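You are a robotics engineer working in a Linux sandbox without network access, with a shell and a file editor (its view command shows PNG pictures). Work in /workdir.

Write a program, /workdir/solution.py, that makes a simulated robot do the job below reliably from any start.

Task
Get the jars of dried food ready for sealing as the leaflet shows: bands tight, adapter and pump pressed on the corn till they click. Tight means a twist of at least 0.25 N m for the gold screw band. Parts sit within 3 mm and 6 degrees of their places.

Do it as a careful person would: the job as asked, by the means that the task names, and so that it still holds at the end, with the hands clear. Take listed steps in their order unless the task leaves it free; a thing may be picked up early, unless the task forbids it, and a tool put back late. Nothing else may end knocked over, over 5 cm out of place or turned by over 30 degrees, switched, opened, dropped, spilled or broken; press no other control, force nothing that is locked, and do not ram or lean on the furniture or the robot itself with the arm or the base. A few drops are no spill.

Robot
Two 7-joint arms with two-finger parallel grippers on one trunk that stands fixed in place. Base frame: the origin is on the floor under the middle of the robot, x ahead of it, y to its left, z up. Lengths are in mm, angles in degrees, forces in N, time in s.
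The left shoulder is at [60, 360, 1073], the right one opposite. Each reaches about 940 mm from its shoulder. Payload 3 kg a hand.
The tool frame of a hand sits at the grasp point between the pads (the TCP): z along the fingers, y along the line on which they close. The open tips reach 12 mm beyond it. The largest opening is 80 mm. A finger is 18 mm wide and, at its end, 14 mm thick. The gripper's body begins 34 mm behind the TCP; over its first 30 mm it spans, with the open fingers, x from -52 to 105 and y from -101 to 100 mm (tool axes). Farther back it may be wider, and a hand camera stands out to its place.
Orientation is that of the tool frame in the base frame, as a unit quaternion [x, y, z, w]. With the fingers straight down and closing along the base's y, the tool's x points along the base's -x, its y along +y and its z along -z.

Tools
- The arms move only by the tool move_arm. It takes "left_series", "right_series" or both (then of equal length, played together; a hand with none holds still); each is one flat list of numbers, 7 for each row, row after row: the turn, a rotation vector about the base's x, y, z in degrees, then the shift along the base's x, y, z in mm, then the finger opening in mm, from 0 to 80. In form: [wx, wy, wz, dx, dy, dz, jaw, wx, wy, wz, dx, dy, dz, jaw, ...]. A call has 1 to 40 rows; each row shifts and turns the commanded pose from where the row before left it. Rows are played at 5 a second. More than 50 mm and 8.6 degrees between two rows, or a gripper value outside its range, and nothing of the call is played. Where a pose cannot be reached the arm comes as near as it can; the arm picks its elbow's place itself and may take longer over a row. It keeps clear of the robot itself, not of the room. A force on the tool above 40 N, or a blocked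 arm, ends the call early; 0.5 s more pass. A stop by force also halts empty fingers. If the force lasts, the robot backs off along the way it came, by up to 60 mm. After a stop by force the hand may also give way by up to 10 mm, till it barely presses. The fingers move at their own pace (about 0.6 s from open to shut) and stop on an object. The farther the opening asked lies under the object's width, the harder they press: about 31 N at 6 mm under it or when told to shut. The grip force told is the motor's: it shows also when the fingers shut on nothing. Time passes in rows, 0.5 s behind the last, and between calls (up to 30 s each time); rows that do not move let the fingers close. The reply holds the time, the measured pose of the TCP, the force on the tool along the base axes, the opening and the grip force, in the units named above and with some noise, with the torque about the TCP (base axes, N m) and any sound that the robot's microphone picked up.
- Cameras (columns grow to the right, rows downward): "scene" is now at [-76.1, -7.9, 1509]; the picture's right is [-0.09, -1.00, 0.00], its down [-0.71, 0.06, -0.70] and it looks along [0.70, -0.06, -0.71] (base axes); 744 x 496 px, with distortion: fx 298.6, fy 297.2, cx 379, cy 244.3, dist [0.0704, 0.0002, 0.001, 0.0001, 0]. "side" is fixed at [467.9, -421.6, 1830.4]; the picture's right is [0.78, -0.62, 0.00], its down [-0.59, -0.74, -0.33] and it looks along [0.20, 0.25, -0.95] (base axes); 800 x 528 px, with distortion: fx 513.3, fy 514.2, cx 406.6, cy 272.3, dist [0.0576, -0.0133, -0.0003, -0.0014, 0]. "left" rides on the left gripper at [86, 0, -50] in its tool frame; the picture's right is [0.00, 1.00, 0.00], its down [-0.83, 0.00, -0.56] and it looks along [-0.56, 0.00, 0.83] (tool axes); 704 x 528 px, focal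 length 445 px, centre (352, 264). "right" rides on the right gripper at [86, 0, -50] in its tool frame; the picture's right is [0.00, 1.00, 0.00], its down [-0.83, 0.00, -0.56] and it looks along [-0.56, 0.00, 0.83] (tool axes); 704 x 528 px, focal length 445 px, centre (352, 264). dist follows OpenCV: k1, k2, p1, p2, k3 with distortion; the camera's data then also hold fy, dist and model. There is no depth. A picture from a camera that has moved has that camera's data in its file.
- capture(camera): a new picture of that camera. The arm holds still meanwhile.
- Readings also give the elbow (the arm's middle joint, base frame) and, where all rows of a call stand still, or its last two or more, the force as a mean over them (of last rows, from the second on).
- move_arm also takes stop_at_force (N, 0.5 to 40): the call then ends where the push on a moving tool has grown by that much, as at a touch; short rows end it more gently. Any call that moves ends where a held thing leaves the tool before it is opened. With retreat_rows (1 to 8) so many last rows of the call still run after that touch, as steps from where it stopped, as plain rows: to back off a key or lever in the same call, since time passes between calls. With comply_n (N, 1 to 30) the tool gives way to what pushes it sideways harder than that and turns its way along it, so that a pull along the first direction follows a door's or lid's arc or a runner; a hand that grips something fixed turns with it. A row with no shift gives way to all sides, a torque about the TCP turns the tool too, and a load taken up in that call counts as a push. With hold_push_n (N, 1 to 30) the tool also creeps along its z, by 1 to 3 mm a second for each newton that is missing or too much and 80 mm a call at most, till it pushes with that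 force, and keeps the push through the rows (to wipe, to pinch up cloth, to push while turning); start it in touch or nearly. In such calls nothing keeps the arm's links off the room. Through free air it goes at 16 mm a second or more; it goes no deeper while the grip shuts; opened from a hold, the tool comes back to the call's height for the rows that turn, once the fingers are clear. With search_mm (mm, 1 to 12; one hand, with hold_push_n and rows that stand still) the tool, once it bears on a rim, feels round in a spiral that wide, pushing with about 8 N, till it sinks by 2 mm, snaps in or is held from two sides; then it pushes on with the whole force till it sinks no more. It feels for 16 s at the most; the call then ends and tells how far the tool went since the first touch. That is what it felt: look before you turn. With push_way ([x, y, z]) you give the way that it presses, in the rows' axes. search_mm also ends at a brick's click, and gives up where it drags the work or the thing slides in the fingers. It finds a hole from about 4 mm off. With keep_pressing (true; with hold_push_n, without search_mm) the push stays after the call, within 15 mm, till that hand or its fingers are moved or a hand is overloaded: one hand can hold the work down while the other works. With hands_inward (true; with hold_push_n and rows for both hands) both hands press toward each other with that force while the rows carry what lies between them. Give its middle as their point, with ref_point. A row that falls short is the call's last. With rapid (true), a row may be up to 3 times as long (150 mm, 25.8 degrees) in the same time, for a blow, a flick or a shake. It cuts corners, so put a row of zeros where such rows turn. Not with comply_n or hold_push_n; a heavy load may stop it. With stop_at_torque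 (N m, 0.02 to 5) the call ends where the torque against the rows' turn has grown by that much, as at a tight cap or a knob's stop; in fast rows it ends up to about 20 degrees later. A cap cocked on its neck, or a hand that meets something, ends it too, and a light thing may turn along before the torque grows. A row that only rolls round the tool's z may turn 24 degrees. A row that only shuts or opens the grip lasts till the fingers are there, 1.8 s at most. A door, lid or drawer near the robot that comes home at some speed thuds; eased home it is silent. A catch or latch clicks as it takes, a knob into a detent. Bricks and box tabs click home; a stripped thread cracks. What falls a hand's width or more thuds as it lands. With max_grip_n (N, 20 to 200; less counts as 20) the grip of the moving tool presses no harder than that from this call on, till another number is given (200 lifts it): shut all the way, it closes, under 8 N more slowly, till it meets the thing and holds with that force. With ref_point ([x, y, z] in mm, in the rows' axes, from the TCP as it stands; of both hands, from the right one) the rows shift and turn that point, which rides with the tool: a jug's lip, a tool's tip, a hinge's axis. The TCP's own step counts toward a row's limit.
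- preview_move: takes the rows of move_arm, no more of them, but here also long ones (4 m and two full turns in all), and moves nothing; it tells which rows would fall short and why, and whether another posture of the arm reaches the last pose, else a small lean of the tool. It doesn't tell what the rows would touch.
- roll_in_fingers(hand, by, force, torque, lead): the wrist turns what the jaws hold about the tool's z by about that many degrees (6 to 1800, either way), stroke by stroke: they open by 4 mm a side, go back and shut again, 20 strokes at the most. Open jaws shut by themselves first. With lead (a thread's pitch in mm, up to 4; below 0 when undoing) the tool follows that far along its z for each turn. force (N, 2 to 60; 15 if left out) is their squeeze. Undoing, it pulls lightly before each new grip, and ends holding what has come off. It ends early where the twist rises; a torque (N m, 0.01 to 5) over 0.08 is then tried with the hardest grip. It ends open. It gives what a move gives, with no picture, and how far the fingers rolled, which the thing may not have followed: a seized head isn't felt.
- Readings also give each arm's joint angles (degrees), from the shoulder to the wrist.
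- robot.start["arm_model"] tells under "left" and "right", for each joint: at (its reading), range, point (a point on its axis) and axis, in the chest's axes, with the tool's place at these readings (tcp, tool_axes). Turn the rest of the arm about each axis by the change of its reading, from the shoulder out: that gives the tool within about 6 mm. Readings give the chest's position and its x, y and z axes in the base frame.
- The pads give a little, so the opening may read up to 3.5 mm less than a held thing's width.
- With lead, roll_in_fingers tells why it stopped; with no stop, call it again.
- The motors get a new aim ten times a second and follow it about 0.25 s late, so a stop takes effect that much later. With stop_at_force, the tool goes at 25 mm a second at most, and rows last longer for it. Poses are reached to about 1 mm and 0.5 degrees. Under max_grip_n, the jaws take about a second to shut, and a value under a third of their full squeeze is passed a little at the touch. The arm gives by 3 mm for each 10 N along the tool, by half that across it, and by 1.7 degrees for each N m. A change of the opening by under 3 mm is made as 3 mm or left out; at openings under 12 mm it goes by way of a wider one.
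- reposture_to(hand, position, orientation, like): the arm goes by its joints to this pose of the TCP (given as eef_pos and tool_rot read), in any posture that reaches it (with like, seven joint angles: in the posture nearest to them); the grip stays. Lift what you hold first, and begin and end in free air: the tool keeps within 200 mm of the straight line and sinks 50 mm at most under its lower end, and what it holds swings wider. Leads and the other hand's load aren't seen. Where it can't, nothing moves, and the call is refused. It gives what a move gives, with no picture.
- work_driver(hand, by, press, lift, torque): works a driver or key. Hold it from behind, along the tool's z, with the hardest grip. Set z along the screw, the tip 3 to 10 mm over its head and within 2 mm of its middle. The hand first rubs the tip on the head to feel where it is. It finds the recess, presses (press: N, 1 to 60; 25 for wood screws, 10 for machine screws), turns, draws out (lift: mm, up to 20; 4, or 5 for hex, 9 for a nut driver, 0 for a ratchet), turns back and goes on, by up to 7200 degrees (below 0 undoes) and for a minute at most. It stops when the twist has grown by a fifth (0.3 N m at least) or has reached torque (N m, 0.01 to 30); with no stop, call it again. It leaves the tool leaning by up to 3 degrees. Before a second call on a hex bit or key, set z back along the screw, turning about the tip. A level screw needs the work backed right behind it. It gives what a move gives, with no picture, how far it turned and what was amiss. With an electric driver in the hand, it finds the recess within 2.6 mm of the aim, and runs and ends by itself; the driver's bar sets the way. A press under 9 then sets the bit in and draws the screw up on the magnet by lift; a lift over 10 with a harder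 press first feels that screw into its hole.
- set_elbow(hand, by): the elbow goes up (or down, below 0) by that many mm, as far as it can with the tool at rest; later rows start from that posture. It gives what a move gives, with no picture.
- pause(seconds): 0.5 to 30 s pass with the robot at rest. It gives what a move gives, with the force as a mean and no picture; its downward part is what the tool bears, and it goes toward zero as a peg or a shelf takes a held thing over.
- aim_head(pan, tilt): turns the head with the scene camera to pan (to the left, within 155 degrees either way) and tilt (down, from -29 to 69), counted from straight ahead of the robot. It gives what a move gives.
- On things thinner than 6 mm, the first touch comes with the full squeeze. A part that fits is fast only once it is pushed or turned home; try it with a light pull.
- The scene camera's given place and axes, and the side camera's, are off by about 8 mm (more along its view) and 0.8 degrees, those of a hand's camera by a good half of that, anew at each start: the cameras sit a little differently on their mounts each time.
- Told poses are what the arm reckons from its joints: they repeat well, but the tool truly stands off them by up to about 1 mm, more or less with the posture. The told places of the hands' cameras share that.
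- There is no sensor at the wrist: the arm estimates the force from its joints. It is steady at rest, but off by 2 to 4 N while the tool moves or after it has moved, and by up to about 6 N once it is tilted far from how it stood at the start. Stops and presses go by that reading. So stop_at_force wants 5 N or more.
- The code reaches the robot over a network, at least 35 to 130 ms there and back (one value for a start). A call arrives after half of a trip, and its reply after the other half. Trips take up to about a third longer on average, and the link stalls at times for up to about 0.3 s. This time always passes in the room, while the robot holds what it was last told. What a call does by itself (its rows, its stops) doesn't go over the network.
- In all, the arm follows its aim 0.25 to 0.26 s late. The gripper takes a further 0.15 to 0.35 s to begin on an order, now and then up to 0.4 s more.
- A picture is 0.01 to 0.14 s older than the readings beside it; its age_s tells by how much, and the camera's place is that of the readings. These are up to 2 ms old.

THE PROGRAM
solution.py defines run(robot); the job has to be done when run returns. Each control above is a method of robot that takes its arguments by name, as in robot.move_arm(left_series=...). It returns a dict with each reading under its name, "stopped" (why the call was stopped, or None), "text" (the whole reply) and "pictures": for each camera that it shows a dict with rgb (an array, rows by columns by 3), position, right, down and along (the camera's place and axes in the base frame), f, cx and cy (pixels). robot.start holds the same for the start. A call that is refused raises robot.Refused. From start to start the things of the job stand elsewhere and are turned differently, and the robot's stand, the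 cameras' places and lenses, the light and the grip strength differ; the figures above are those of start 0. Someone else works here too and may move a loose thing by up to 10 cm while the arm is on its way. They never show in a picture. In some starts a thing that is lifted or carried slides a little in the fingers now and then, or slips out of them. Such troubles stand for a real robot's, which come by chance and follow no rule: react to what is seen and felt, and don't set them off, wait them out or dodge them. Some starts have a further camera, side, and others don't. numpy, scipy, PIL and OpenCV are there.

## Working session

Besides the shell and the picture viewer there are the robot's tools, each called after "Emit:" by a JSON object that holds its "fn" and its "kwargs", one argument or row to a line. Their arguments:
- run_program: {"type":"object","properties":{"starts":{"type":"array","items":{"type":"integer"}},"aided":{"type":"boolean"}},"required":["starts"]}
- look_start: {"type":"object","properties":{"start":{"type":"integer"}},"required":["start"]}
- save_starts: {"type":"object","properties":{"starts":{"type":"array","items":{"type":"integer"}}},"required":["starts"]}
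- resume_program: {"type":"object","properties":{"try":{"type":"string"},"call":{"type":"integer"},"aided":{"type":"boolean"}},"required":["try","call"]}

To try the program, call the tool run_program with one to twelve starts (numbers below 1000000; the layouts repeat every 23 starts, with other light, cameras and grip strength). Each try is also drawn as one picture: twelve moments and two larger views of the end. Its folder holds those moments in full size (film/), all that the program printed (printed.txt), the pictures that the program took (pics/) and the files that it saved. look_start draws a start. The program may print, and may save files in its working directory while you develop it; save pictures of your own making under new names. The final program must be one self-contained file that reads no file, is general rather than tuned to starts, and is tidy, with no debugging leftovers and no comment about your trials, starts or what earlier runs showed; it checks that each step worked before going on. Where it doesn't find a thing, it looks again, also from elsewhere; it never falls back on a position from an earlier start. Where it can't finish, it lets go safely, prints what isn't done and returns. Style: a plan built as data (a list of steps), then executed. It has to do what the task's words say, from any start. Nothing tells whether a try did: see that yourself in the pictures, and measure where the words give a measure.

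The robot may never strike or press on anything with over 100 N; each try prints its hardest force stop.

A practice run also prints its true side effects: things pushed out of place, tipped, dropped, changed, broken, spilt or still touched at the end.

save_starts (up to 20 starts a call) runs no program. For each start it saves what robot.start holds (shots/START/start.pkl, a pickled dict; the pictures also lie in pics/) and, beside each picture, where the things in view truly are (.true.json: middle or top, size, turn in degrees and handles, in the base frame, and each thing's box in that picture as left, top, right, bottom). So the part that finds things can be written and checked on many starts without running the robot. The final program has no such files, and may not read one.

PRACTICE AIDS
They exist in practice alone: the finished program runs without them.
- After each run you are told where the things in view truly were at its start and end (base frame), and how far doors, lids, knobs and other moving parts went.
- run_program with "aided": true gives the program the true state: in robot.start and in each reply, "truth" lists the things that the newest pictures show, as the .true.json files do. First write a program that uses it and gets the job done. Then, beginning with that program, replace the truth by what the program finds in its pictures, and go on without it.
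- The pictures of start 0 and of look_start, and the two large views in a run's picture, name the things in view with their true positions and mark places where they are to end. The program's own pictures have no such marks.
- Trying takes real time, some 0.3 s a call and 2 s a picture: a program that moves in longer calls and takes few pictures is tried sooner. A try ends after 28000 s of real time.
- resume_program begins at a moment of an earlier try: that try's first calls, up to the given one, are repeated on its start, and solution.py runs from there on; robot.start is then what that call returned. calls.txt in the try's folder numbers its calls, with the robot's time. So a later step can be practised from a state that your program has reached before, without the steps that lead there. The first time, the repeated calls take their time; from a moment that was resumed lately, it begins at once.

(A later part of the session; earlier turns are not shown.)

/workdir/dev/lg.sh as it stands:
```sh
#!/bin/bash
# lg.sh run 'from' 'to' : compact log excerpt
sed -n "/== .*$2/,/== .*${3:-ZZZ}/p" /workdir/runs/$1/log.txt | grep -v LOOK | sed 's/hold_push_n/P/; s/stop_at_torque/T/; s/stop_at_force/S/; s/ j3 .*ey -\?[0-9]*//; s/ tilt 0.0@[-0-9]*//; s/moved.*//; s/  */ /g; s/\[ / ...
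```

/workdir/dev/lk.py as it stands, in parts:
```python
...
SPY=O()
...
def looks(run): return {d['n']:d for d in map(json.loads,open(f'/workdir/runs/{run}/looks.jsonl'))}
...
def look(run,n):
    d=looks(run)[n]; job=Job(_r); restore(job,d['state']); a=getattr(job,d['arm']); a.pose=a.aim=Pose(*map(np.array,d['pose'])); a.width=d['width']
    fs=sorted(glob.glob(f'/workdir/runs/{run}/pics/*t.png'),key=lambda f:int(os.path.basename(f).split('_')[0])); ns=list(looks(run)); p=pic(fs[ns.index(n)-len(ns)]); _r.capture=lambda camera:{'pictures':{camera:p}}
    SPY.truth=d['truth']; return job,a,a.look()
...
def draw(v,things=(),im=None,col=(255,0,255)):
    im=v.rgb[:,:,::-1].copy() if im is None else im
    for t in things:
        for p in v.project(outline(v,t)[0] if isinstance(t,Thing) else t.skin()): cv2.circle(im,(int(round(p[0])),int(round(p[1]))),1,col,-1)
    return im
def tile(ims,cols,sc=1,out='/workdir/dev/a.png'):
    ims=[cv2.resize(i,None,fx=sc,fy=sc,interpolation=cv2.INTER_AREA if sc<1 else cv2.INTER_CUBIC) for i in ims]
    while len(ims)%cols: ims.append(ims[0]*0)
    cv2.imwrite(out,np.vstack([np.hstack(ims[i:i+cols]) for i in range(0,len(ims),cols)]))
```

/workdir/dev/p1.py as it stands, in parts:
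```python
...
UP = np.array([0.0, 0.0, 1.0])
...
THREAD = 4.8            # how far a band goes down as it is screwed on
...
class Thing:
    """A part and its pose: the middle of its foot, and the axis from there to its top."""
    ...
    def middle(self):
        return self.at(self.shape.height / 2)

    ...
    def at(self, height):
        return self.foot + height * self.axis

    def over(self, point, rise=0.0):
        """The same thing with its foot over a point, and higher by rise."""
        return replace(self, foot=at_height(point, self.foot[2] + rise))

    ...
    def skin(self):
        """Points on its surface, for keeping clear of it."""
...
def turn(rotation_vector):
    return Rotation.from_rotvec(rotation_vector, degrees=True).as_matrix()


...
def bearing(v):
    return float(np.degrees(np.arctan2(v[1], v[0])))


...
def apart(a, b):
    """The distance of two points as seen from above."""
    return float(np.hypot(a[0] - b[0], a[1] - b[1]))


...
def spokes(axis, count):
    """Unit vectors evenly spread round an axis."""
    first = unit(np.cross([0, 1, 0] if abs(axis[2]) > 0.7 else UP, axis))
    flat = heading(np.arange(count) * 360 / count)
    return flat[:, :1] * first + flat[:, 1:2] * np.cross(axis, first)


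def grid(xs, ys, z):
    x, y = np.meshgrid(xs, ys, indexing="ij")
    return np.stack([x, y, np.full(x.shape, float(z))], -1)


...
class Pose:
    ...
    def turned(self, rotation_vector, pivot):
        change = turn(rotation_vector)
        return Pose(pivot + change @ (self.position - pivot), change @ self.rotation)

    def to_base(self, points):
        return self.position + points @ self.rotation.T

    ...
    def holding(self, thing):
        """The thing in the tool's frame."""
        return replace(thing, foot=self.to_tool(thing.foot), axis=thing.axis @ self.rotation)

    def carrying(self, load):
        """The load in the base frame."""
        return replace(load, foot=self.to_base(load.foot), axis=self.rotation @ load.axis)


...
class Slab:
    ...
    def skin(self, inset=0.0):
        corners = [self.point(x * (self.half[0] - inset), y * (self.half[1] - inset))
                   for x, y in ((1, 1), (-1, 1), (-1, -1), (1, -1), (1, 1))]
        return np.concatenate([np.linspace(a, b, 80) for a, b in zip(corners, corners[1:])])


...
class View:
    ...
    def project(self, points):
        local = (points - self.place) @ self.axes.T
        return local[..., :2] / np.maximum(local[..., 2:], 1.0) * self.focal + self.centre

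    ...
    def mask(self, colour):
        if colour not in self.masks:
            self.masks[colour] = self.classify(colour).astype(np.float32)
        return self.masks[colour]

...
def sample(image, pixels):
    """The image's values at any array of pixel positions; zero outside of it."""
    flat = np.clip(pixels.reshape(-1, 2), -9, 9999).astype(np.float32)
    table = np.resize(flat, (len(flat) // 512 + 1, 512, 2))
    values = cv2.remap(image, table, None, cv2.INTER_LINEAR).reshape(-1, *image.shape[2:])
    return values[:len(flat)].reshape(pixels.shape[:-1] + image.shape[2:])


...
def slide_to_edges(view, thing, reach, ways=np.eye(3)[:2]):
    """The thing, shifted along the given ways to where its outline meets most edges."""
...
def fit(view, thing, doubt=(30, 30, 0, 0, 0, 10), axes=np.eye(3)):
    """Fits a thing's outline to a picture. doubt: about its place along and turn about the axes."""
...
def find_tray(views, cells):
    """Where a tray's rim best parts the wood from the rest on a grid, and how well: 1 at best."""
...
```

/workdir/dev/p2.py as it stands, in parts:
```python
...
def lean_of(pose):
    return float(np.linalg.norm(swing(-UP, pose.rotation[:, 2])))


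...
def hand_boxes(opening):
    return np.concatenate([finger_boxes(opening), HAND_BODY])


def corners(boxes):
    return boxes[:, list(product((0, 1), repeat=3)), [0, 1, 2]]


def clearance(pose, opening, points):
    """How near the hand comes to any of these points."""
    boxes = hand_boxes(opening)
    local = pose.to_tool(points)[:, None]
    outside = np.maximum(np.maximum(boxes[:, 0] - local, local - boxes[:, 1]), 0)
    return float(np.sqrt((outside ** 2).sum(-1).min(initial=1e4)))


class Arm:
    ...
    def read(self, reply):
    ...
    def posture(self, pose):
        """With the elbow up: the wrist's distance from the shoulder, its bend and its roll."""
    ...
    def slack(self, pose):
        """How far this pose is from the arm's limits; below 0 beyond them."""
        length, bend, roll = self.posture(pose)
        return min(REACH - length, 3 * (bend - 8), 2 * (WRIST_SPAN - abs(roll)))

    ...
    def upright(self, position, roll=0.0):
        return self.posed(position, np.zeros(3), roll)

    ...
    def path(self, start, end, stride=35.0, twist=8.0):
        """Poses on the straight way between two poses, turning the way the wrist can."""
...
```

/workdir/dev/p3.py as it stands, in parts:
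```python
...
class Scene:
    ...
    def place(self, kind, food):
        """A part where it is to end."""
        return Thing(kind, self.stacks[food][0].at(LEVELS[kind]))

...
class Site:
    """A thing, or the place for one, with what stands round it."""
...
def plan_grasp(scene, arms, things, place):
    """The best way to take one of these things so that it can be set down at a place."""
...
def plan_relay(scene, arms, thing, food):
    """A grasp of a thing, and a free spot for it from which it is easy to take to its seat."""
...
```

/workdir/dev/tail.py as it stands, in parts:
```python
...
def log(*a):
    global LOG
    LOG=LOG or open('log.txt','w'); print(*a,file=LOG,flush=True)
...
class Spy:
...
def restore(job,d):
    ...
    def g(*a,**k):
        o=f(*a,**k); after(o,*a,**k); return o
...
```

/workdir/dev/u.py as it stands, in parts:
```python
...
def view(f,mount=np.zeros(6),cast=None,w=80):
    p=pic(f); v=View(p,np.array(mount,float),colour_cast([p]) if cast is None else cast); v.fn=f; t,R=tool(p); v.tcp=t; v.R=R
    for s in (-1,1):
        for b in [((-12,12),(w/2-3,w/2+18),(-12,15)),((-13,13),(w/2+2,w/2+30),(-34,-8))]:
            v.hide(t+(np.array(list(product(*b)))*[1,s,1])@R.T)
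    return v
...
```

```bash
cd /workdir/dev; ./lg.sh 042_start17 'pump' | sed -n 33,50p; cat > t.py <<'E'
from lk import *
ims=[]
for run,ns in (('042_start21',(250,253,275)),('042_start19',(346,349,380))):
  L=list(looks(run))
  for n in ns:
    n=min(L,key=lambda k:abs(k-n))
    job,a,v=look(run,n)
    t=[q for q in SPY.truth if 'band' in q['name'] and np.hypot(*(np.array(q['centre'])-a.pose.position)[:2])<30]
    print(run,n,a.pose.position,t)
    ims.append(v.rgb[:,:,::-1].copy())
tile(ims,3,0.8)
E
python t.py
```

```text
 #421 837s l move17 [643.2 236.1 1040.7] F [-1 0 -1] Tz -0.02 w 80.0 
 #423 841s l move17 [756.2 302.3 1039.6] F [-1 -1 0] Tz -0.11 w 80.0 
 #425 843s l move7 [612.1 226.3 1033. ] F [-1 1 -1] Tz -0.27 w 80.0 
 survey left False stan1.2 pump1.1[869.3 205.7 760.2]@90
 grasp 132 ('left', ([869.3, 205.7, 760.2]), 'lean 38 roll 139')
 #427 859s l move37 [855.5 277.9 817.5] F [3 1 -1] Tz -0.08 w 49.9 
 sight pump [868.9 206.9 760.2] tilt 90.0@90 e1.12 c0.83 
 #429 863s l move15 S=8 [867. 245. 774.] F [1 1 2] Tz -0.11 w 49.9 row 15 (left): TOUCH as was asked; the command
 !! TROUBLE the fingers met something on their way in
 #430 869s l move28 [530.6 368.8 1040.1] F [-1 1 0] Tz 0.12 w 49.9 
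 #431 874s r move19 [624.9 -80.2 1052.1] F [0 -2 0] Tz 0.13 w 51.5 
 holder [620. -72. 759.] 274 0.3
 sight band [674. -11.4 851.5] e0.92 c0.30 err [0. -0.4 -0.5] 
 sight adapter [559.6 -17.5 864.7] e1.02 c1.00 
 sight band [680.8 -124.3 851.5] e0.64 c0.51 err [-0.2 -0.3 -0.5] 
 sight band [565.9 -133. 851.5] e0.83 c0.38 err [-0.1 0. -0.5] 
 holder_under [620.1 -71.5 759. ] -86.5 4
 #433 879s r move19 [529.7 -511.9 1040.3] F [1 0 1] Tz 0.06 w 51.5 
042_start21 250 [603.6 -63.1 864.1] [{'name': 'gold screw band', 'centre': [603.0, -65.0, 860.0], 'size': [73.0, 71.0, 17.0], 'yaw': -124.0, 'tilt': 7}]
042_start21 253 [603.2 -63.3 929.6] [{'name': 'gold screw band', 'centre': [602.0, -61.0, 861.0], 'size': [73.0, 71.0, 17.0], 'yaw': -124.0, 'tilt': 18}]
042_start21 275 [602.7 -61.5 934.9] [{'name': 'gold screw band', 'centre': [602.0, -61.0, 861.0], 'size': [73.0, 71.0, 17.0], 'yaw': -124.0, 'tilt': 18}]
042_start19 346 [ 772.4 -115.3  871.2] [{'name': 'gold screw band', 'centre': [773.0, -116.0, 862.0], 'size': [73.0, 71.0, 17.0], 'yaw': 16.0, 'tilt': 10}]
042_start19 349 [ 764.2 -124.3  933.4] [{'name': 'gold screw band', 'centre': [768.0, -115.0, 861.0], 'size': [73.0, 71.0, 17.0], 'yaw': 17.0, 'tilt': 18}]
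042_start19 381 [ 770.1 -115.2  919.4] [{'name': 'gold screw band', 'centre': [771.0, -118.0, 861.0], 'size': [73.0, 71.0, 17.0], 'yaw': 108.0, 'tilt': 17}]
```

View /workdir/dev/a.png

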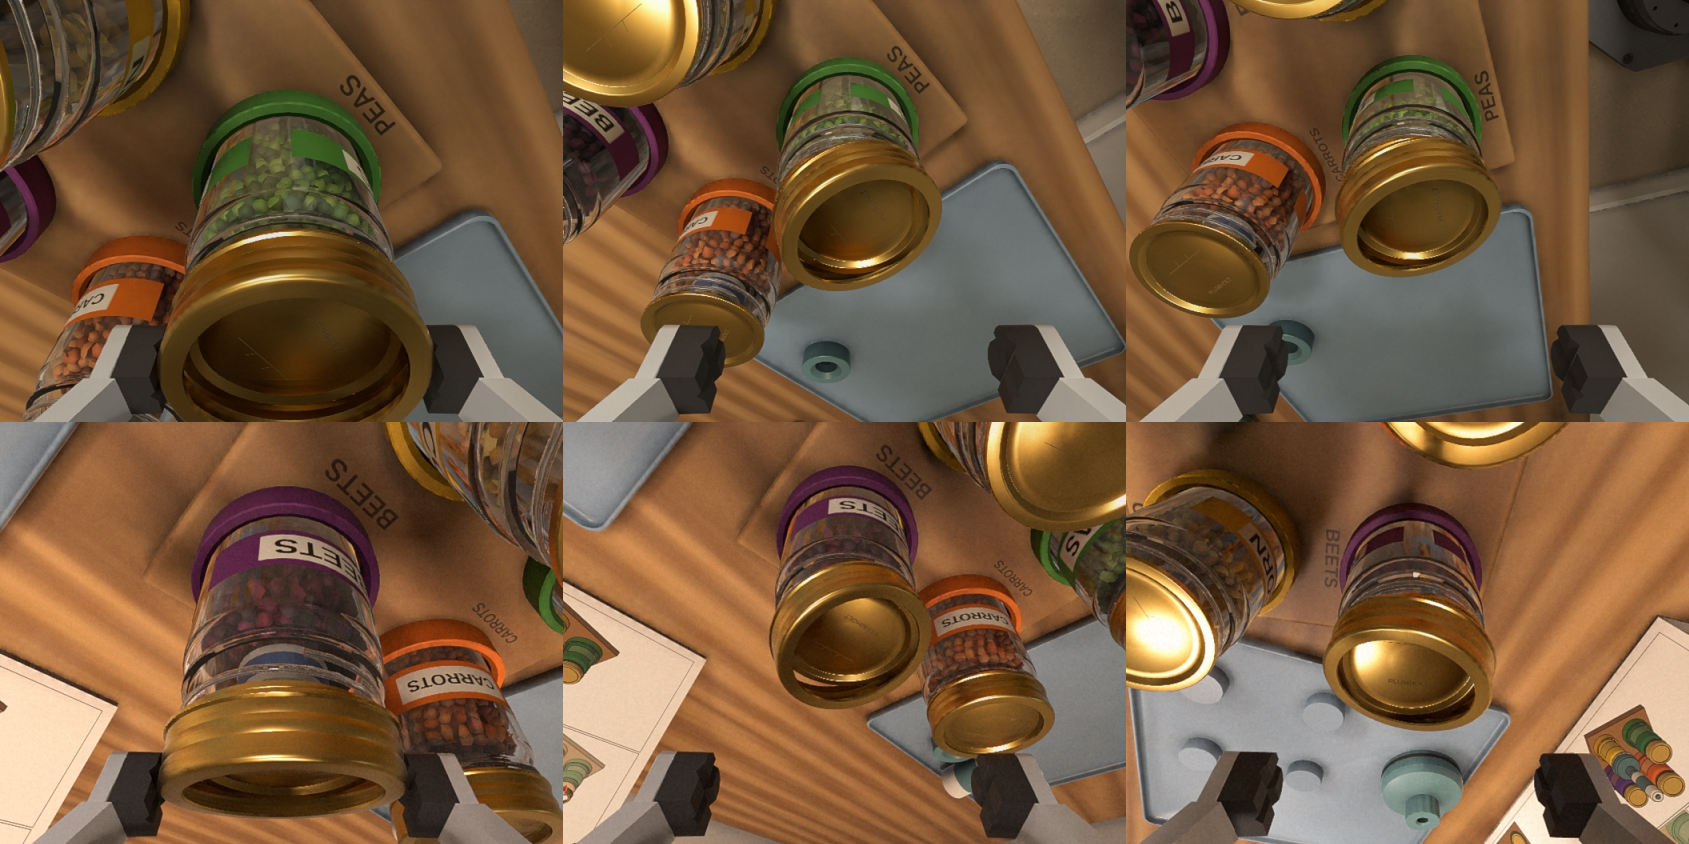

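```bash
cd /workdir/dev; cat > t.py <<'E'
from lk import *
import re
def fb(view,place):
    guesses=[place.over(place.foot,THREAD*s) for s in range(4)]
    guesses+=[Thing('band',place.at(2*THREAD),turn(18*w)@UP) for w in spokes(UP,16)]
    bands=[fit(view,slide_to_edges(view,g,4),(30,30,0,0,0,0) if g.tilt<1 else (30,30,0,3,3,10)) for g in guesses]
    return bands
for run in sorted(os.path.basename(r) for r in glob.glob('/workdir/runs/04[12]*')):
    lines=open(f'/workdir/runs/{run}/log.txt').read().splitlines(); food=None
    for i,l in enumerate(lines):
        if l.startswith('=='): food=l.split(' (')[0].split()[-1]
        if l.startswith('   band '):
            n=int(re.findall(r'#(\d+) LOOK',lines[i-1])[0]); job,a,v=look(run,n); place=job.scene.place('band',food)
            t=[q for q in SPY.truth if 'band' in q['name'] and apart(q['centre'],place.foot)<30][0]
            t0=time.time(); b=fb(v,place); dt=time.time()-t0
            c=max(b[4:],key=lambda x:x.edges)
            print(run[4:],n,t['centre'][2],t.get('tilt'),'level',' '.join('%.2f'%x.edges for x in b[:4]),'cocked %.2f t%.0f@%.0f'%(c.edges,c.tilt,bearing(c.axis)),c.middle-t['centre'],'%.1fs'%dt)
E
python t.py
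```

```text
start11 276 856.0 0 level 0.42 0.77 0.48 0.29 cocked 0.47 t16@159 [-6.8 -2.8  4.7] 0.1s
start11 285 852.0 0 level 0.73 0.41 0.34 0.31 cocked 0.44 t15@93 [0.5 7.4 8.7] 0.1s
start11 310 856.0 0 level 0.42 0.79 0.39 0.31 cocked 0.49 t18@-94 [ 3.7 -7.1  4.7] 0.1s
start11 319 852.0 0 level 0.75 0.40 0.30 0.23 cocked 0.37 t18@-70 [4.1 0.4 8.7] 0.2s
start11 344 856.0 0 level 0.41 0.75 0.44 0.32 cocked 0.46 t17@136 [-5.3 -1.3  4.7] 0.1s
start11 353 852.0 0 level 0.78 0.36 0.25 0.25 cocked 0.39 t19@179 [-0.8  4.7  8.7] 0.1s
start12 297 856.0 0 level 0.60 0.81 0.45 0.37 cocked 0.53 t16@-111 [ 1.9 -7.7  4.7] 0.1s
start12 306 852.0 0 level 0.80 0.44 0.41 0.32 cocked 0.47 t17@136 [-6.2  4.6  8.7] 0.1s
start12 333 861.0 18 level 0.56 0.59 0.53 0.45 cocked 0.81 t18@-163 [-0.4 -0.  -0.3] 0.1s
start12 383 862.0 20 level 0.49 0.60 0.51 0.47 cocked 0.81 t19@-179 [ 0.5  1.6 -1.3] 0.1s
start12 396 856.0 0 level 0.58 0.80 0.52 0.36 cocked 0.55 t16@-65 [-3.6 -6.6  4.7] 0.1s
start12 405 852.0 0 level 0.83 0.39 0.41 0.28 cocked 0.43 t16@153 [-5.3  3.6  8.7] 0.1s
start12 436 856.0 0 level 0.58 0.83 0.44 0.38 cocked 0.56 t16@-68 [-3.3 -6.1  4.7] 0.1s
start12 445 852.0 0 level 0.87 0.40 0.42 0.27 cocked 0.51 t17@153 [-6.5  4.7  8.7] 0.1s
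start13 312 856.0 0 level 0.47 0.81 0.51 0.33 cocked 0.53 t15@159 [-5.7 -2.9  4.7] 0.1s
start13 321 852.0 0 level 0.75 0.40 0.42 0.32 cocked 0.47 t17@154 [-5.8  2.7  8.7] 0.1s
start13 346 856.0 0 level 0.45 0.81 0.47 0.31 cocked 0.45 t18@-22 [ 0.5 -1.6  4.7] 0.1s
start13 355 852.0 0 level 0.76 0.42 0.32 0.30 cocked 0.45 t17@63 [0.8 7.2 8.7] 0.1s
start13 390 856.0 0 level 0.47 0.80 0.44 0.34 cocked 0.48 t17@86 [-2.6 -1.   4.7] 0.1s
start13 399 852.0 0 level 0.84 0.36 0.34 0.25 cocked 0.50 t15@154 [-5.2  4.8  8.7] 0.1s
start14 256 856.0 0 level 0.55 0.79 0.42 0.38 cocked 0.54 t14@21 [ 6.1 -3.2  4.7] 0.1s
start14 265 852.0 0 level 0.81 0.45 0.39 0.32 cocked 0.45 t16@153 [-6.9  4.4  8.7] 0.1s
start14 298 856.0 0 level 0.56 0.80 0.42 0.36 cocked 0.53 t14@-68 [-2.6 -6.8  4.7] 0.1s
start14 307 852.0 0 level 0.78 0.35 0.35 0.32 cocked 0.45 t15@154 [-5.5  4.2  8.7] 0.1s
start14 332 856.0 0 level 0.49 0.77 0.47 0.39 cocked 0.51 t17@-68 [-2.3 -5.5  4.7] 0.1s
start14 341 852.0 0 level 0.89 0.40 0.35 0.27 cocked 0.49 t15@154 [-6.5  5.   8.7] 0.1s
start15 337 856.0 0 level 0.61 0.71 0.38 0.32 cocked 0.46 t17@-1 [-1.7 -3.3  4.7] 0.1s
start15 346 852.0 0 level 0.74 0.39 0.35 0.34 cocked 0.43 t19@-67 [4.1 1.5 8.7] 0.1s
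start15 371 856.0 0 level 0.63 0.75 0.47 0.34 cocked 0.45 t18@-49 [ 0.4 -3.6  4.7] 0.1s
start15 380 852.0 0 level 0.75 0.50 0.33 0.25 cocked 0.39 t18@-70 [4.1 1.7 8.7] 0.1s
start15 405 856.0 0 level 0.65 0.73 0.44 0.31 cocked 0.47 t18@-92 [-2.2 -0.2  4.7] 0.1s
start15 414 852.0 0 level 0.82 0.40 0.39 0.23 cocked 0.42 t17@155 [-6.3  6.2  8.7] 0.1s
start16 266 861.0 19 level 0.52 0.57 0.53 0.44 cocked 0.89 t20@-155 [ 0.8  0.3 -0.3] 0.1s
start16 279 856.0 0 level 0.65 0.86 0.46 0.34 cocked 0.54 t17@-139 [-0.7 -5.3  4.7] 0.1s
start16 288 852.0 0 level 0.79 0.47 0.42 0.31 cocked 0.49 t16@158 [-6.7  5.7  8.7] 0.1s
start16 315 856.0 0 level 0.60 0.82 0.44 0.34 cocked 0.49 t15@158 [-6.9 -2.   4.7] 0.1s
start16 324 852.0 0 level 0.77 0.44 0.31 0.24 cocked 0.51 t15@151 [-6.3  5.9  8.7] 0.1s
start16 351 856.0 0 level 0.53 0.91 0.46 0.42 cocked 0.52 t16@160 [-5.4 -1.4  4.7] 0.1s
start16 360 852.0 0 level 0.84 0.42 0.34 0.25 cocked 0.44 t18@140 [-5.   6.9  8.7] 0.1s
start12 261 856.0 0 level 0.54 0.82 0.40 0.33 cocked 0.50 t18@92 [-3.8  2.   4.7] 0.1s
start12 270 852.0 0 level 0.79 0.47 0.41 0.29 cocked 0.47 t16@89 [-0.8  8.   8.7] 0.1s
start12 311 856.0 0 level 0.66 0.69 0.36 0.36 cocked 0.45 t19@-136 [-0.9 -3.9  4.7] 0.1s
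start12 320 852.0 0 level 0.81 0.43 0.40 0.30 cocked 0.49 t16@63 [0.7 7.1 8.7] 0.1s
start12 345 856.0 0 level 0.72 0.75 0.54 0.41 cocked 0.51 t16@-66 [-3.2 -6.9  4.7] 0.1s
start12 354 852.0 0 level 0.86 0.34 0.38 0.24 cocked 0.51 t16@155 [-6.1  4.1  8.7] 0.1s
start17 252 856.0 0 level 0.57 0.84 0.47 0.26 cocked 0.46 t18@5 [-1.4 -4.   4.7] 0.1s
start17 261 852.0 0 level 0.76 0.47 0.28 0.29 cocked 0.44 t18@88 [-0.8  8.1  8.7] 0.1s
start17 292 856.0 0 level 0.55 0.77 0.49 0.38 cocked 0.51 t18@160 [-5.4 -2.3  4.7] 0.1s
start17 301 852.0 0 level 0.80 0.29 0.38 0.23 cocked 0.45 t19@143 [-6.2  5.4  8.7] 0.1s
start17 358 856.0 0 level 0.53 0.79 0.45 0.38 cocked 0.53 t18@-68 [-2.7 -7.2  4.7] 0.1s
start17 367 852.0 0 level 0.81 0.34 0.39 0.25 cocked 0.51 t16@152 [-6.   4.7  8.7] 0.1s
start18 246 856.0 0 level 0.58 0.74 0.44 0.33 cocked 0.51 t14@158 [-7.1 -2.6  4.7] 0.1s
start18 255 852.0 0 level 0.79 0.36 0.34 0.30 cocked 0.45 t18@-153 [-4.2  4.8  8.7] 0.1s
start18 289 856.0 0 level 0.56 0.73 0.51 0.35 cocked 0.53 t18@0 [ 6.  -4.   4.7] 0.1s
start18 298 852.0 0 level 0.81 0.44 0.34 0.30 cocked 0.43 t15@92 [-0.   8.3  8.7] 0.1s
start18 323 856.0 0 level 0.60 0.77 0.45 0.37 cocked 0.46 t17@-69 [-2.7 -5.5  4.7] 0.1s
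start18 332 852.0 0 level 0.79 0.37 0.32 0.20 cocked 0.47 t16@157 [-6.7  6.2  8.7] 0.1s
start19 275 856.0 0 level 0.49 0.85 0.38 0.37 cocked 0.47 t15@156 [-6.1 -2.9  4.7] 0.1s
start19 284 852.0 0 level 0.79 0.42 0.45 0.33 cocked 0.47 t17@71 [0.4 7.  8.7] 0.1s
start19 309 856.0 0 level 0.52 0.82 0.45 0.34 cocked 0.52 t18@119 [-5.4  2.7  4.7] 0.1s
start19 318 852.0 0 level 0.86 0.32 0.36 0.29 cocked 0.41 t17@72 [0.9 6.4 8.7] 0.1s
start19 349 861.0 18 level 0.52 0.51 0.45 0.33 cocked 0.77 t17@157 [ 1.2  0.8 -0.3] 0.1s
start19 371 861.0 18 level 0.62 0.55 0.42 0.45 cocked 0.81 t18@156 [ 0.7  0.4 -0.3] 0.1s
start19 372 861.0 18 level 0.63 0.52 0.44 0.41 cocked 0.80 t18@156 [ 0.7  0.3 -0.3] 0.1s
start19 381 861.0 17 level 0.55 0.47 0.42 0.36 cocked 0.81 t17@-110 [-0.4  0.3 -0.3] 0.1s
start19 403 861.0 17 level 0.47 0.56 0.40 0.34 cocked 0.86 t17@-109 [-0.2  1.1 -0.3] 0.1s
start19 404 861.0 17 level 0.60 0.61 0.37 0.41 cocked 0.86 t17@-108 [-0.3  1.1 -0.3] 0.1s
start19 417 856.0 0 level 0.58 0.84 0.41 0.31 cocked 0.48 t17@-88 [-3.  -0.8  4.7] 0.1s
start19 426 852.0 0 level 0.75 0.44 0.44 0.27 cocked 0.45 t15@151 [-6.2  6.2  8.7] 0.1s
start21 253 861.0 18 level 0.54 0.49 0.44 0.38 cocked 0.78 t18@120 [-0.2  0.8 -0.3] 0.1s
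start21 275 861.0 18 level 0.51 0.53 0.46 0.39 cocked 0.83 t18@120 [-0.4  0.6 -0.3] 0.1s
```

```bash
cd /workdir/dev; cat > t.py <<'E'
from lk import *
import re
for run in sorted(os.path.basename(r) for r in glob.glob('/workdir/runs/04[12]*')):
    lines=open(f'/workdir/runs/{run}/log.txt').read().splitlines(); food=None; probes=0
    for i,l in enumerate(lines):
        if l.startswith('=='): food=l.split(' (')[0].split()[-1]
        if 'sight lid' in l: probes=0
        probes+='S=6' in l
        if l.startswith('   load') and ' band ' in l and 'S=6' in lines[i-2]:
            n=int(re.findall(r'#(\d+) LOOK',lines[i-1])[0]); job,a,v=look(run,n); place=job.scene.place('band',food)
            t=[q for q in SPY.truth if 'band' in q['name'] and apart(q['centre'],place.foot)<30][0]
            thing=a.pose.carrying(a.load); axes=a.pose.rotation; r=[]
            for p in (-8,0,8):
                g=a.pose.turned(p*axes[:,1],thing.middle).carrying(a.load)
                f=fit(v,g,(3,.2,3,.3,4,0),axes); r.append('%.2f/%.0f'%(f.edges,f.tilt))
            print(run[:3],run[9:],n,'probes',probes,t['centre'][2],t.get('tilt'),'was',re.findall(r'tilt (\S+)',l),r)
E
python t.py
```

```text
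(no output)
```

```bash
cd /workdir/dev; ./lg.sh 042_start17 'pump' | grep -B3 TROUBLE | grep -v '^--' | head -16; cat > t2.py <<'E'
from lk import *
job,a,v=look('042_start17',428)
pump=[t for t in job.scene.loose if t.kind=='pump'][0]
g=plan_grasp(job.scene,job.arms,[pump],job.scene.place('pump','corn'))
print(g.pose.position,g.pose.rotation,g.pose.holding(pump).foot)
s=Site(job.scene,pump); print(s.floor,clearance(g.pose,50,s.points))
H=g.pose.to_base(corners(hand_boxes(50)))
for b in H: print(b[b[:,2].argmin()])
print([(t.middle,t.yaw) for t in job.scene.trays],[(t.kind,t.middle) for t in job.scene.loose],a.slack(g.pose),a.posture(g.pose))
im=draw(v,[pump]+job.scene.trays)
job,a,v=look('042_start17',422)
tile([im,draw(v,[pump]+job.scene.trays)],2)
E
python t2.py; grep -n '^429\|^ *429' ../runs/042_start17/calls.txt | cut -c1-300
```

```text
 #427 859s l move37 [855.5 277.9 817.5] F [3 1 -1] Tz -0.08 w 49.9 
 sight pump [868.9 206.9 760.2] tilt 90.0@90 e1.12 c0.83 
 #429 863s l move15 S=8 [867. 245. 774.] F [1 1 2] Tz -0.11 w 49.9 row 15 (left): TOUCH as was asked; the command
 !! TROUBLE the fingers met something on their way in
 #452 932s l move27 [855. 278.6 816.8] F [2 2 -2] Tz -0.04 w 49.9 
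 sight pump [868.5 207. 761.7] tilt 90.6@90 e1.13 c0.83 
 #454 936s l move15 S=8 [865.8 245.4 773.3] F [2 2 -1] Tz -0.14 w 49.9 row 15 (left): TOUCH as was asked; the command
 !! TROUBLE the fingers met something on their way in
 #477 1007s l move27 [850.9 289.7 832.1] F [2 1 -1] Tz 0.06 w 49.9 
 sight pump [868.9 206.7 760.2] tilt 90.0@90 e1.03 c0.83 
 #479 1012s l move19 S=8 [865.2 245.6 772.5] F [3 0 -2] Tz -0.01 w 49.9 row 19 (left): TOUCH as was asked; the command
 !! TROUBLE the fingers met something on their way in
 #502 1084s l move27 [851.3 289.3 835.9] F [2 0 0] Tz -0.07 w 49.9 
 sight pump [869. 206.8 760.2] tilt 90.0@90 e1.05 c0.83 
 #504 1089s l move20 S=8 [867.2 242.3 769.4] F [0 4 5] Tz 0.02 w 49.9 
 !! TROUBLE the fingers met something on their way in
[867.7 240.3 766.5] [[-0.1 -1.   0.2]
 [-0.8  0.  -0.6]
 [ 0.6 -0.3 -0.8]] [65.5 -0.  53.9]
740.0 6.811677717222229
[833.4 240.9 741.9]
[817.  255.2 755. ]
[895.7 240.7 758.5]
[894.3 255.  775.6]
[765.6 279.8 753.9]
[761.5 302.1 769.5]
[847.1 309.  766.8]
[807.6 337.2 806.7]
[(array([694. , 234.4, 751. ]), 0.0), (array([ 710. , -371.6,  751. ]), 3.0)] [('stand', array([783.9, 183.4, 753.9])), ('pump', array([869.3, 205.7, 760.2]))] 12.606671114101914 (np.float64(699.3933288858981), np.float64(41.45782318394457), 103.74935246204382)
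429:429 862.7 s move_arm
```

View /workdir/dev/a.png

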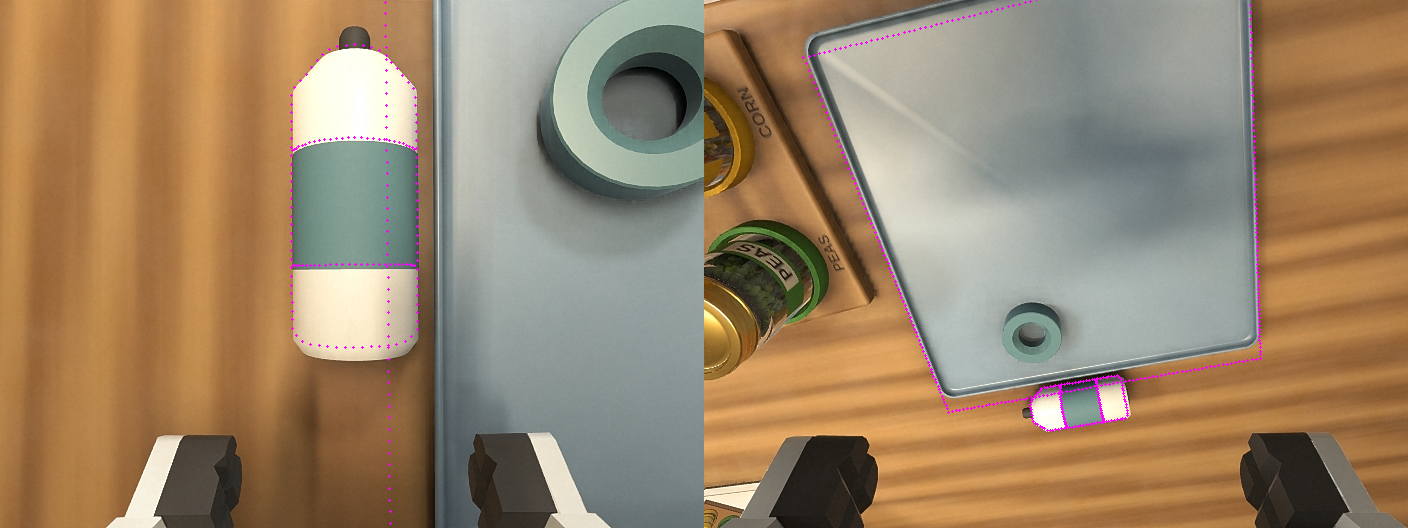

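```bash
cd /workdir/dev; cat > t2.py <<'E'
from lk import *
import re
def survey_views(run,side):
    lines=open(f'/workdir/runs/{run}/log.txt').read().splitlines(); ns=[]
    for l in lines:
        m=re.findall(r'#(\d+) LOOK',l)
        if m: ns.append(int(m[0]))
        if 'survey '+side in l: break
    out=[look(run,n) for n in ns[-4:]]
    st=[d for d in map(json.loads,open(f'/workdir/runs/{run}/steps.jsonl')) if 'within reach' in d['title']][0]['state']
    job=out[0][0]; restore(job,st)
    return job,out[0][1],[o[2] for o in out]
if __name__=='__main__':
  ims=[]
  for run in ('042_start17','042_start12','042_start21','042_start18'):
   for side in ('left','right'):
    job,a,views=survey_views(run,side); mid=job.scene.holder.middle[1]
    cells=grid(np.arange(400,1060,2),mid+320*a.side+np.arange(-340,340,2),751)
    shown = [sample(view.clear, view.project(cells)) for view in views]
    votes = [1 - 2 * sample(view.mask("wood"), view.project(cells)) for view in views]
    metal = (np.multiply(shown, votes).sum(0) / np.maximum(sum(shown), 1)).astype(np.float32)
    im=cv2.cvtColor((127+127*metal).astype(np.uint8),cv2.COLOR_GRAY2BGR)
    for t in job.scene.trays:
        for p in (t.skin()-cells[0,0])/2: cv2.circle(im,(int(p[1]),int(p[0])),0,(255,0,255))
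    ims.append(im)
  tile(ims,4,1.2)
E
python t2.py; grep -n -A3 'S=6' ../runs/042_start21/log.txt | grep -B3 'load.* band' | head -8 | cut -c1-100
```

```text
(no output)
```

View /workdir/dev/a.png

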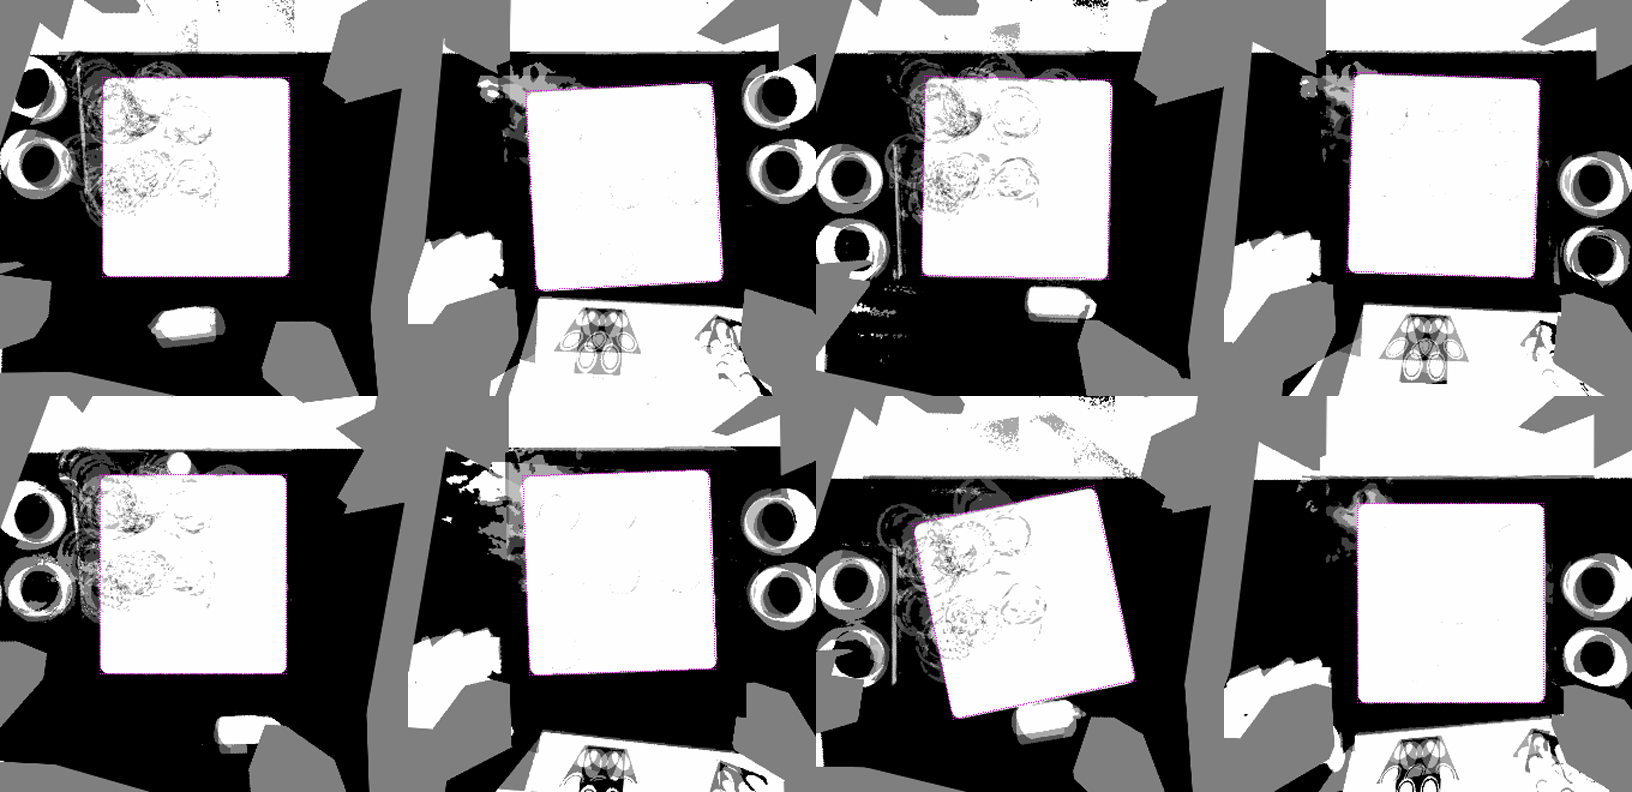

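```bash
cd /workdir/dev; cat > t3.py <<'E'
from lk import *
from t2 import survey_views
job,a,v=look('042_start17',428); sc=job.scene
views=[look('042_start17',n)[2] for n in (420,422,424,426)]
mid=sc.holder.middle[1]; t0=time.time()
tray,m=find_tray(views,grid(np.arange(400,1060,2),mid+320+np.arange(-340,340,2),751)); print(tray,m,time.time()-t0)
pump=[t for t in sc.loose if t.kind=='pump'][0]; stand=[t for t in sc.loose if t.kind=='stand'][0]
for dx in (28,20,10,0,-10,-20):
    d=np.array([dx,0,0.]); sc.trays[0]=replace(tray,middle=tray.middle+d); p=replace(pump,foot=pump.foot+d); sc.loose=[p,replace(stand,foot=stand.foot+d)]
    g=plan_grasp(sc,job.arms,[p],sc.place('pump','corn')); r=plan_relay(sc,job.arms,p,'corn')[0]
    print(p.middle,round(a.slack(a.upright(p.middle))),g.cost,g.arm and lean_of(g.pose),r.cost,r.arm and lean_of(r.pose))
E
python t3.py; grep -h -m1 -o 'pump1[^ ]*\[[^]]*\]@[-0-9]*' ../runs/0[34]*/log.txt -H | sort -t_ -k2 -u | sed 's/.*runs.//'; grep -n -B3 'load.* band' ../runs/042_start21/log.txt | head -12 | cut -c1-100
```

```text
Slab(middle=array([680. , 234.4, 751. ]), yaw=0, half=(166.0, 155.0)) 0.9058464169502258 1.340409755706787
[897.3 205.7 760.2] -59 inf None inf None
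[889.3 205.7 760.2] -51 inf None inf None
[879.3 205.7 760.2] -41 inf None inf None
[869.3 205.7 760.2] -31 inf None 203.53054151718527 9.99996138991702
[859.3 205.7 760.2] -22 inf None 182.1321574495571 15.780106274085052
[849.3 205.7 760.2] -12 inf None 177.31595044291066 15.780106274085052
033_start10/log.txt:pump1.0[905.3 107.4 794.4]@98
041_start11/log.txt:pump1.0[850.7 355.7 794.4]@-60
037_start11/log.txt:pump1.1[850.4 355.4 794.4]@-41
042_start12/log.txt:pump1.1[899.4 309.  760.2]@-93
041_start12/log.txt:pump1.1[899.7 310.4 760.2]@-93
041_start13/log.txt:pump1.0[902.2 121.8 794.4]@103
041_start15/log.txt:pump1.2[880.5 251.1 760.2]@86
041_start16/log.txt:pump1.1[873.  170.4 764.6]@84
042_start17/log.txt:pump1.1[931.8 212.8 760.2]@97
042_start18/log.txt:pump1.0[928.6 275.7 760.2]@-80
042_start19/log.txt:pump1.1[843.3 245.  764.6]@17
040_start2/log.txt:pump1.0[826.4 244.4 764.6]@118
033_start2/log.txt:pump1.1[826.4 244.3 764.6]@118
037_start2/log.txt:pump1.1[826.4 244.7 764.6]@118
037_start20/log.txt:pump1.0[944.6 234.6 760.2]@-91
042_start21/log.txt:pump1.1[950.7 279.6 760.2]@-88
033_start3/log.txt:pump1.1[807.9 130.6 764.6]@173
036_start4/log.txt:pump1.1[927.8 312.7 760.2]@88
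037_start4/log.txt:pump1.1[953.1 311.3 760.2]@88
040_start4/log.txt:pump1.1[953.1 312.1 760.2]@88
033_start4/log.txt:pump1.2[952.8 311.2 760.2]@88
033_start6/log.txt:pump1.1[887.3 300.9 760.2]@92
037_start8/log.txt:pump1.1[926.7 240.2 760.2]@85
033_start8/log.txt:pump1.1[926.9 239.8 760.2]@85
037_start9/log.txt:pump1.1[845.3 364.8 764.6]@-85
363- #243 459s r move2 max_grip_n=200 [ 716.8 -518.3  756.8] F [1 1 0] Tz 0.01 w 71.7 j3 12 ey -466 
364- #244 464s r move19 [615.7 -49.1 932.7] F [-1  1  0] Tz 0.12 w 71.7 j3 15 ey -285 
365- #245 LOOK right
366:   load [1.3 0.2 4.1] pitch -0.8 band [614.7 -49.9 928.1] tilt 0.9@57 e0.94 c0.50 err [-0.3  1.1
--
371- #248 467s r move2 [603.6 -63.5 869.8] F [-1  0  2] Tz -0.13 w 71.7 j3 14 ey -283 
372- #249 468s r move1 stop_at_force=6 [603.6 -63.1 864.1] F [ 0  1 -1] Tz -0.08 w 71.7 j3 14 ey -28
373- #250 LOOK right
374:   load [-1.5  0.3  9.5] pitch 0.2 band [604.4 -61.7 854.1] tilt 0.6@-119 e0.70 c0.10 err [ 1.4 
--
417- #280 539s r move2 max_grip_n=200 [ 593.5 -528.2  758.1] F [1 1 0] Tz 0.09 w 72.0 j3 -3 ey -422 
418- #281 543s r move20 [615.4 -46.3 932.6] F [1 0 0] Tz -0.07 w 72.0 j3 19 ey -291 
```

```bash
cd /workdir/dev; sed -i "s/'S=6'/'force=6'/g" t.py; python t.py; for r in 042_start18 042_start12; do ./lg.sh $r 'pump' | grep 'S=\|survey\|grasp [0-9]\|load\|adapter\|P=' | cut -c1-130; done
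```

```text
041 11 273 probes 1 862.0 1 was ['0.3@-173'] ['0.40/10', '0.51/3', '0.25/6']
041 11 307 probes 1 861.0 0 was ['1.5@-44'] ['0.34/9', '0.52/1', '0.19/8']
041 11 341 probes 1 862.0 1 was ['0.3@103'] ['0.29/8', '0.73/0', '0.39/5']
041 12 294 probes 12 861.0 0 was ['0.3@-1'] ['0.44/8', '0.68/0', '0.49/7']
041 12 330 probes 2 864.0 6 was ['0.3@-173'] ['0.90/6', '0.45/1', '0.35/10']
041 12 355 probes 7 867.0 0 was ['4.0@58'] ['0.60/9', '0.75/4', '0.47/9']
041 12 380 probes 19 867.0 0 was ['0.4@61'] ['0.44/8', '0.36/2', '0.53/7']
041 12 393 probes 1 861.0 8 was ['0.3@88'] ['0.64/7', '0.48/2', '0.41/10']
041 12 433 probes 4 861.0 5 was ['1.8@-132'] ['0.80/5', '0.59/2', '0.35/8']
041 13 309 probes 1 861.0 1 was ['0.1@83'] ['0.37/9', '0.91/0', '0.46/6']
041 13 343 probes 1 861.0 2 was ['1.5@-46'] ['0.83/3', '0.86/2', '0.46/6']
041 13 387 probes 6 862.0 7 was ['0.1@74'] ['0.91/6', '0.48/1', '0.40/9']
041 14 253 probes 1 862.0 1 was ['0.2@6'] ['0.41/7', '0.81/0', '0.49/7']
041 14 295 probes 1 862.0 0 was ['0.3@70'] ['0.45/8', '0.76/0', '0.46/7']
041 14 329 probes 1 861.0 0 was ['0.7@66'] ['0.45/8', '0.87/1', '0.36/6']
041 15 334 probes 4 861.0 5 was ['0.6@-22'] ['0.58/5', '0.45/2', '0.46/8']
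041 15 368 probes 1 862.0 1 was ['0.4@83'] ['0.39/8', '0.80/0', '0.45/7']
041 15 402 probes 1 862.0 8 was ['0.1@-116'] ['0.70/8', '0.44/0', '0.35/7']
041 16 263 probes 6 862.0 11 was ['0.7@29'] ['0.64/11', '0.23/2', '0.31/8']
041 16 276 probes 1 860.0 1 was ['0.3@-55'] ['0.51/8', '0.74/0', '0.44/4']
041 16 312 probes 2 861.0 6 was ['0.9@62'] ['0.88/5', '0.48/0', '0.39/9']
041 16 348 probes 2 861.0 0 was ['0.7@-116'] ['0.31/8', '0.82/1', '0.44/6']
042 12 258 probes 2 861.0 1 was ['0.2@-11'] ['0.38/8', '0.94/0', '0.52/7']
042 12 308 probes 1 861.0 0 was ['0.4@-22'] ['0.39/8', '0.84/0', '0.41/9']
042 12 342 probes 1 861.0 1 was ['0.2@-21'] ['0.59/10', '0.93/0', '0.42/7']
042 17 249 probes 1 862.0 0 was ['0.2@89'] ['0.26/10', '0.90/0', '0.53/7']
042 17 289 probes 4 862.0 6 was ['0.2@170'] ['0.55/7', '0.41/1', '0.41/5']
042 17 355 probes 17 862.0 0 was ['0.4@102'] ['0.50/10', '0.90/0', '0.37/8']
042 18 243 probes 1 863.0 1 was ['0.3@-174'] ['0.49/8', '0.87/0', '0.44/7']
042 18 286 probes 2 861.0 2 was ['0.2@124'] ['0.85/3', '0.63/0', '0.39/7']
042 18 320 probes 1 862.0 1 was ['0.1@-116'] ['0.47/9', '0.83/0', '0.29/9']
042 19 272 probes 1 862.0 1 was ['0.5@101'] ['0.61/8', '0.86/0', '0.55/7']
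042 19 306 probes 1 862.0 1 was ['0.4@110'] ['0.35/9', '0.84/0', '0.44/8']
042 19 346 probes 4 862.0 10 was ['0.2@78'] ['0.38/9', '0.36/0', '0.55/9']
042 19 414 probes 1 862.0 1 was ['0.2@95'] ['0.38/6', '0.86/0', '0.54/7']
042 21 250 probes 2 860.0 7 was ['0.6@-119'] ['0.86/6', '0.47/2', '0.35/9']
== press the pump into the adapter (call 360)
 grasp 102 ('left', ([695.7, 171.6, 764.6]), 'lean 45 roll 151')
 grasp 97 ('right', ([684. , -325.1, 764.6]), 'lean 35 roll -77')
 #363 709s l move3 S=5 [945.2 270.5 790.4] F [0 0 1] Tz 0.03 w 0.0 
 #364 712s l move13 S=20 [911.8 264.5 793.6] F [1 1 9] Tz -0.06 w 0.0 
 survey left False stan1.2 pump1.1[921.3 275.3 760.2]@-80
 grasp 102 ('left', ([695.7, 171.6, 764.6]), 'lean 45 roll 151')
 grasp 97 ('right', ([684. , -325.1, 764.6]), 'lean 35 roll -77')
 #378 755s l move3 S=5 [938.7 270.3 789.3] F [-2 0 0] Tz -0.10 w 0.0 
 #379 758s l move13 S=20 [903.3 264.2 787.6] F [-2 0 2] Tz 0.06 w 0.0 
 survey left False stan1.2 pump1.1[916.3 274.7 760.2]@-79
 grasp 102 ('left', ([695.7, 171.6, 764.6]), 'lean 55 roll 151')
 grasp 147 ('left', ([916.3, 274.7, 760.2]), 'lean 23 roll 148')
 grasp 97 ('right', ([684. , -325.1, 764.6]), 'lean 35 roll -77')
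 #394 808s l move16 S=8 [908.7 298.1 769.3] F [0 0 1] Tz -0.01 w 49.7 row 16 (left): TOUCH as was asked; the command
 #398 821s l move4 S=6 [696.6 149.6 775.4] F [0 0 1] Tz 0.19 w 38.8 row 4 (left): TOUCH as was asked; the commande
 grasp 102 ('left', ([695.7, 171.6, 764.6]), 'lean 55 roll 151')
 #403 837s l move15 S=8 [696.5 207.8 766.2] F [1 -1 1] Tz 0.10 w 49.7 
 load [2.4 -0.1 3.4] pitch -33.5 pump [639.3 -139.1 949.9] tilt 2.0@89 e0.65 c0.78 
 sight adapter [638.4 -143.4 864.7] e0.96 c0.84 
 sight adapter [638.4 -143.4 864.7] e0.96 c0.84 
 #409 850s l move3 S=6 [638.2 -143.5 968.1] F [2 0 0] Tz -0.09 w 39.7 
 #410 852s l move8 P=20 [638.8 -141. 965.4] F [1 2 19] Tz -0.18 w 39.7 heard: snap
== press the pump into the adapter (call 382)
 grasp 98 ('left', ([635.1, 187.3, 764.6]), 'lean 35 roll 90')
 grasp 98 ('right', ([633.8, -319.7, 764.6]), 'lean 45 roll -76')
 #385 758s l move3 S=5 [918.6 299.4 789.4] F [1 -1 -1] Tz 0.04 w 0.0 
 #386 761s l move13 S=20 [883.6 301.4 790. ] F [2 0 2] Tz -0.02 w 0.0 
 survey left False stan1.2 pump1.2[879.6 311.2 760.2]@-90
 grasp 99 ('left', ([635.1, 187.3, 764.6]), 'lean 35 roll 90')
 grasp 149 ('left', ([879.6, 311.2, 760.2]), 'lean 10 roll -40')
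 grasp 98 ('right', ([633.8, -319.7, 764.6]), 'lean 45 roll -76')
 #401 806s l move16 S=8 [875.3 294.4 770. ] F [3 0 -3] Tz -0.05 w 50.1 
 #405 816s l move4 S=6 [652.7 196.9 774.5] F [-1 0 0] Tz 0.01 w 38.9 
 grasp 99 ('left', ([635.1, 187.3, 764.6]), 'lean 35 roll 90')
 #410 828s l move15 S=8 [666.4 200.7 767.5] F [0 0 -4] Tz 0.00 w 49.8 
 load [2.4 0.2 1.3] pitch -52.0 pump [644.9 -9.3 951.1] tilt 3.1@103 e0.84 c0.75 
 sight NONE adapter [645.3 -9.1 864.7] None
 load [2.4 0.3 2.2] pitch -53.6 pump [698. 36.8 951.1] tilt 1.4@104 e1.12 c0.64 
 sight adapter [644.3 -10.7 864.7] e0.77 c0.59 
 sight adapter [644.3 -10.7 864.7] e0.77 c0.59 
 #418 841s l move3 S=6 [644.4 -10.3 966.7] F [-2 2 -5] Tz 0.08 w 39.2 
 #419 844s l move8 P=20 [643.8 -8.7 964.3] F [1 3 19] Tz 0.13 w 39.2 heard: snap
```

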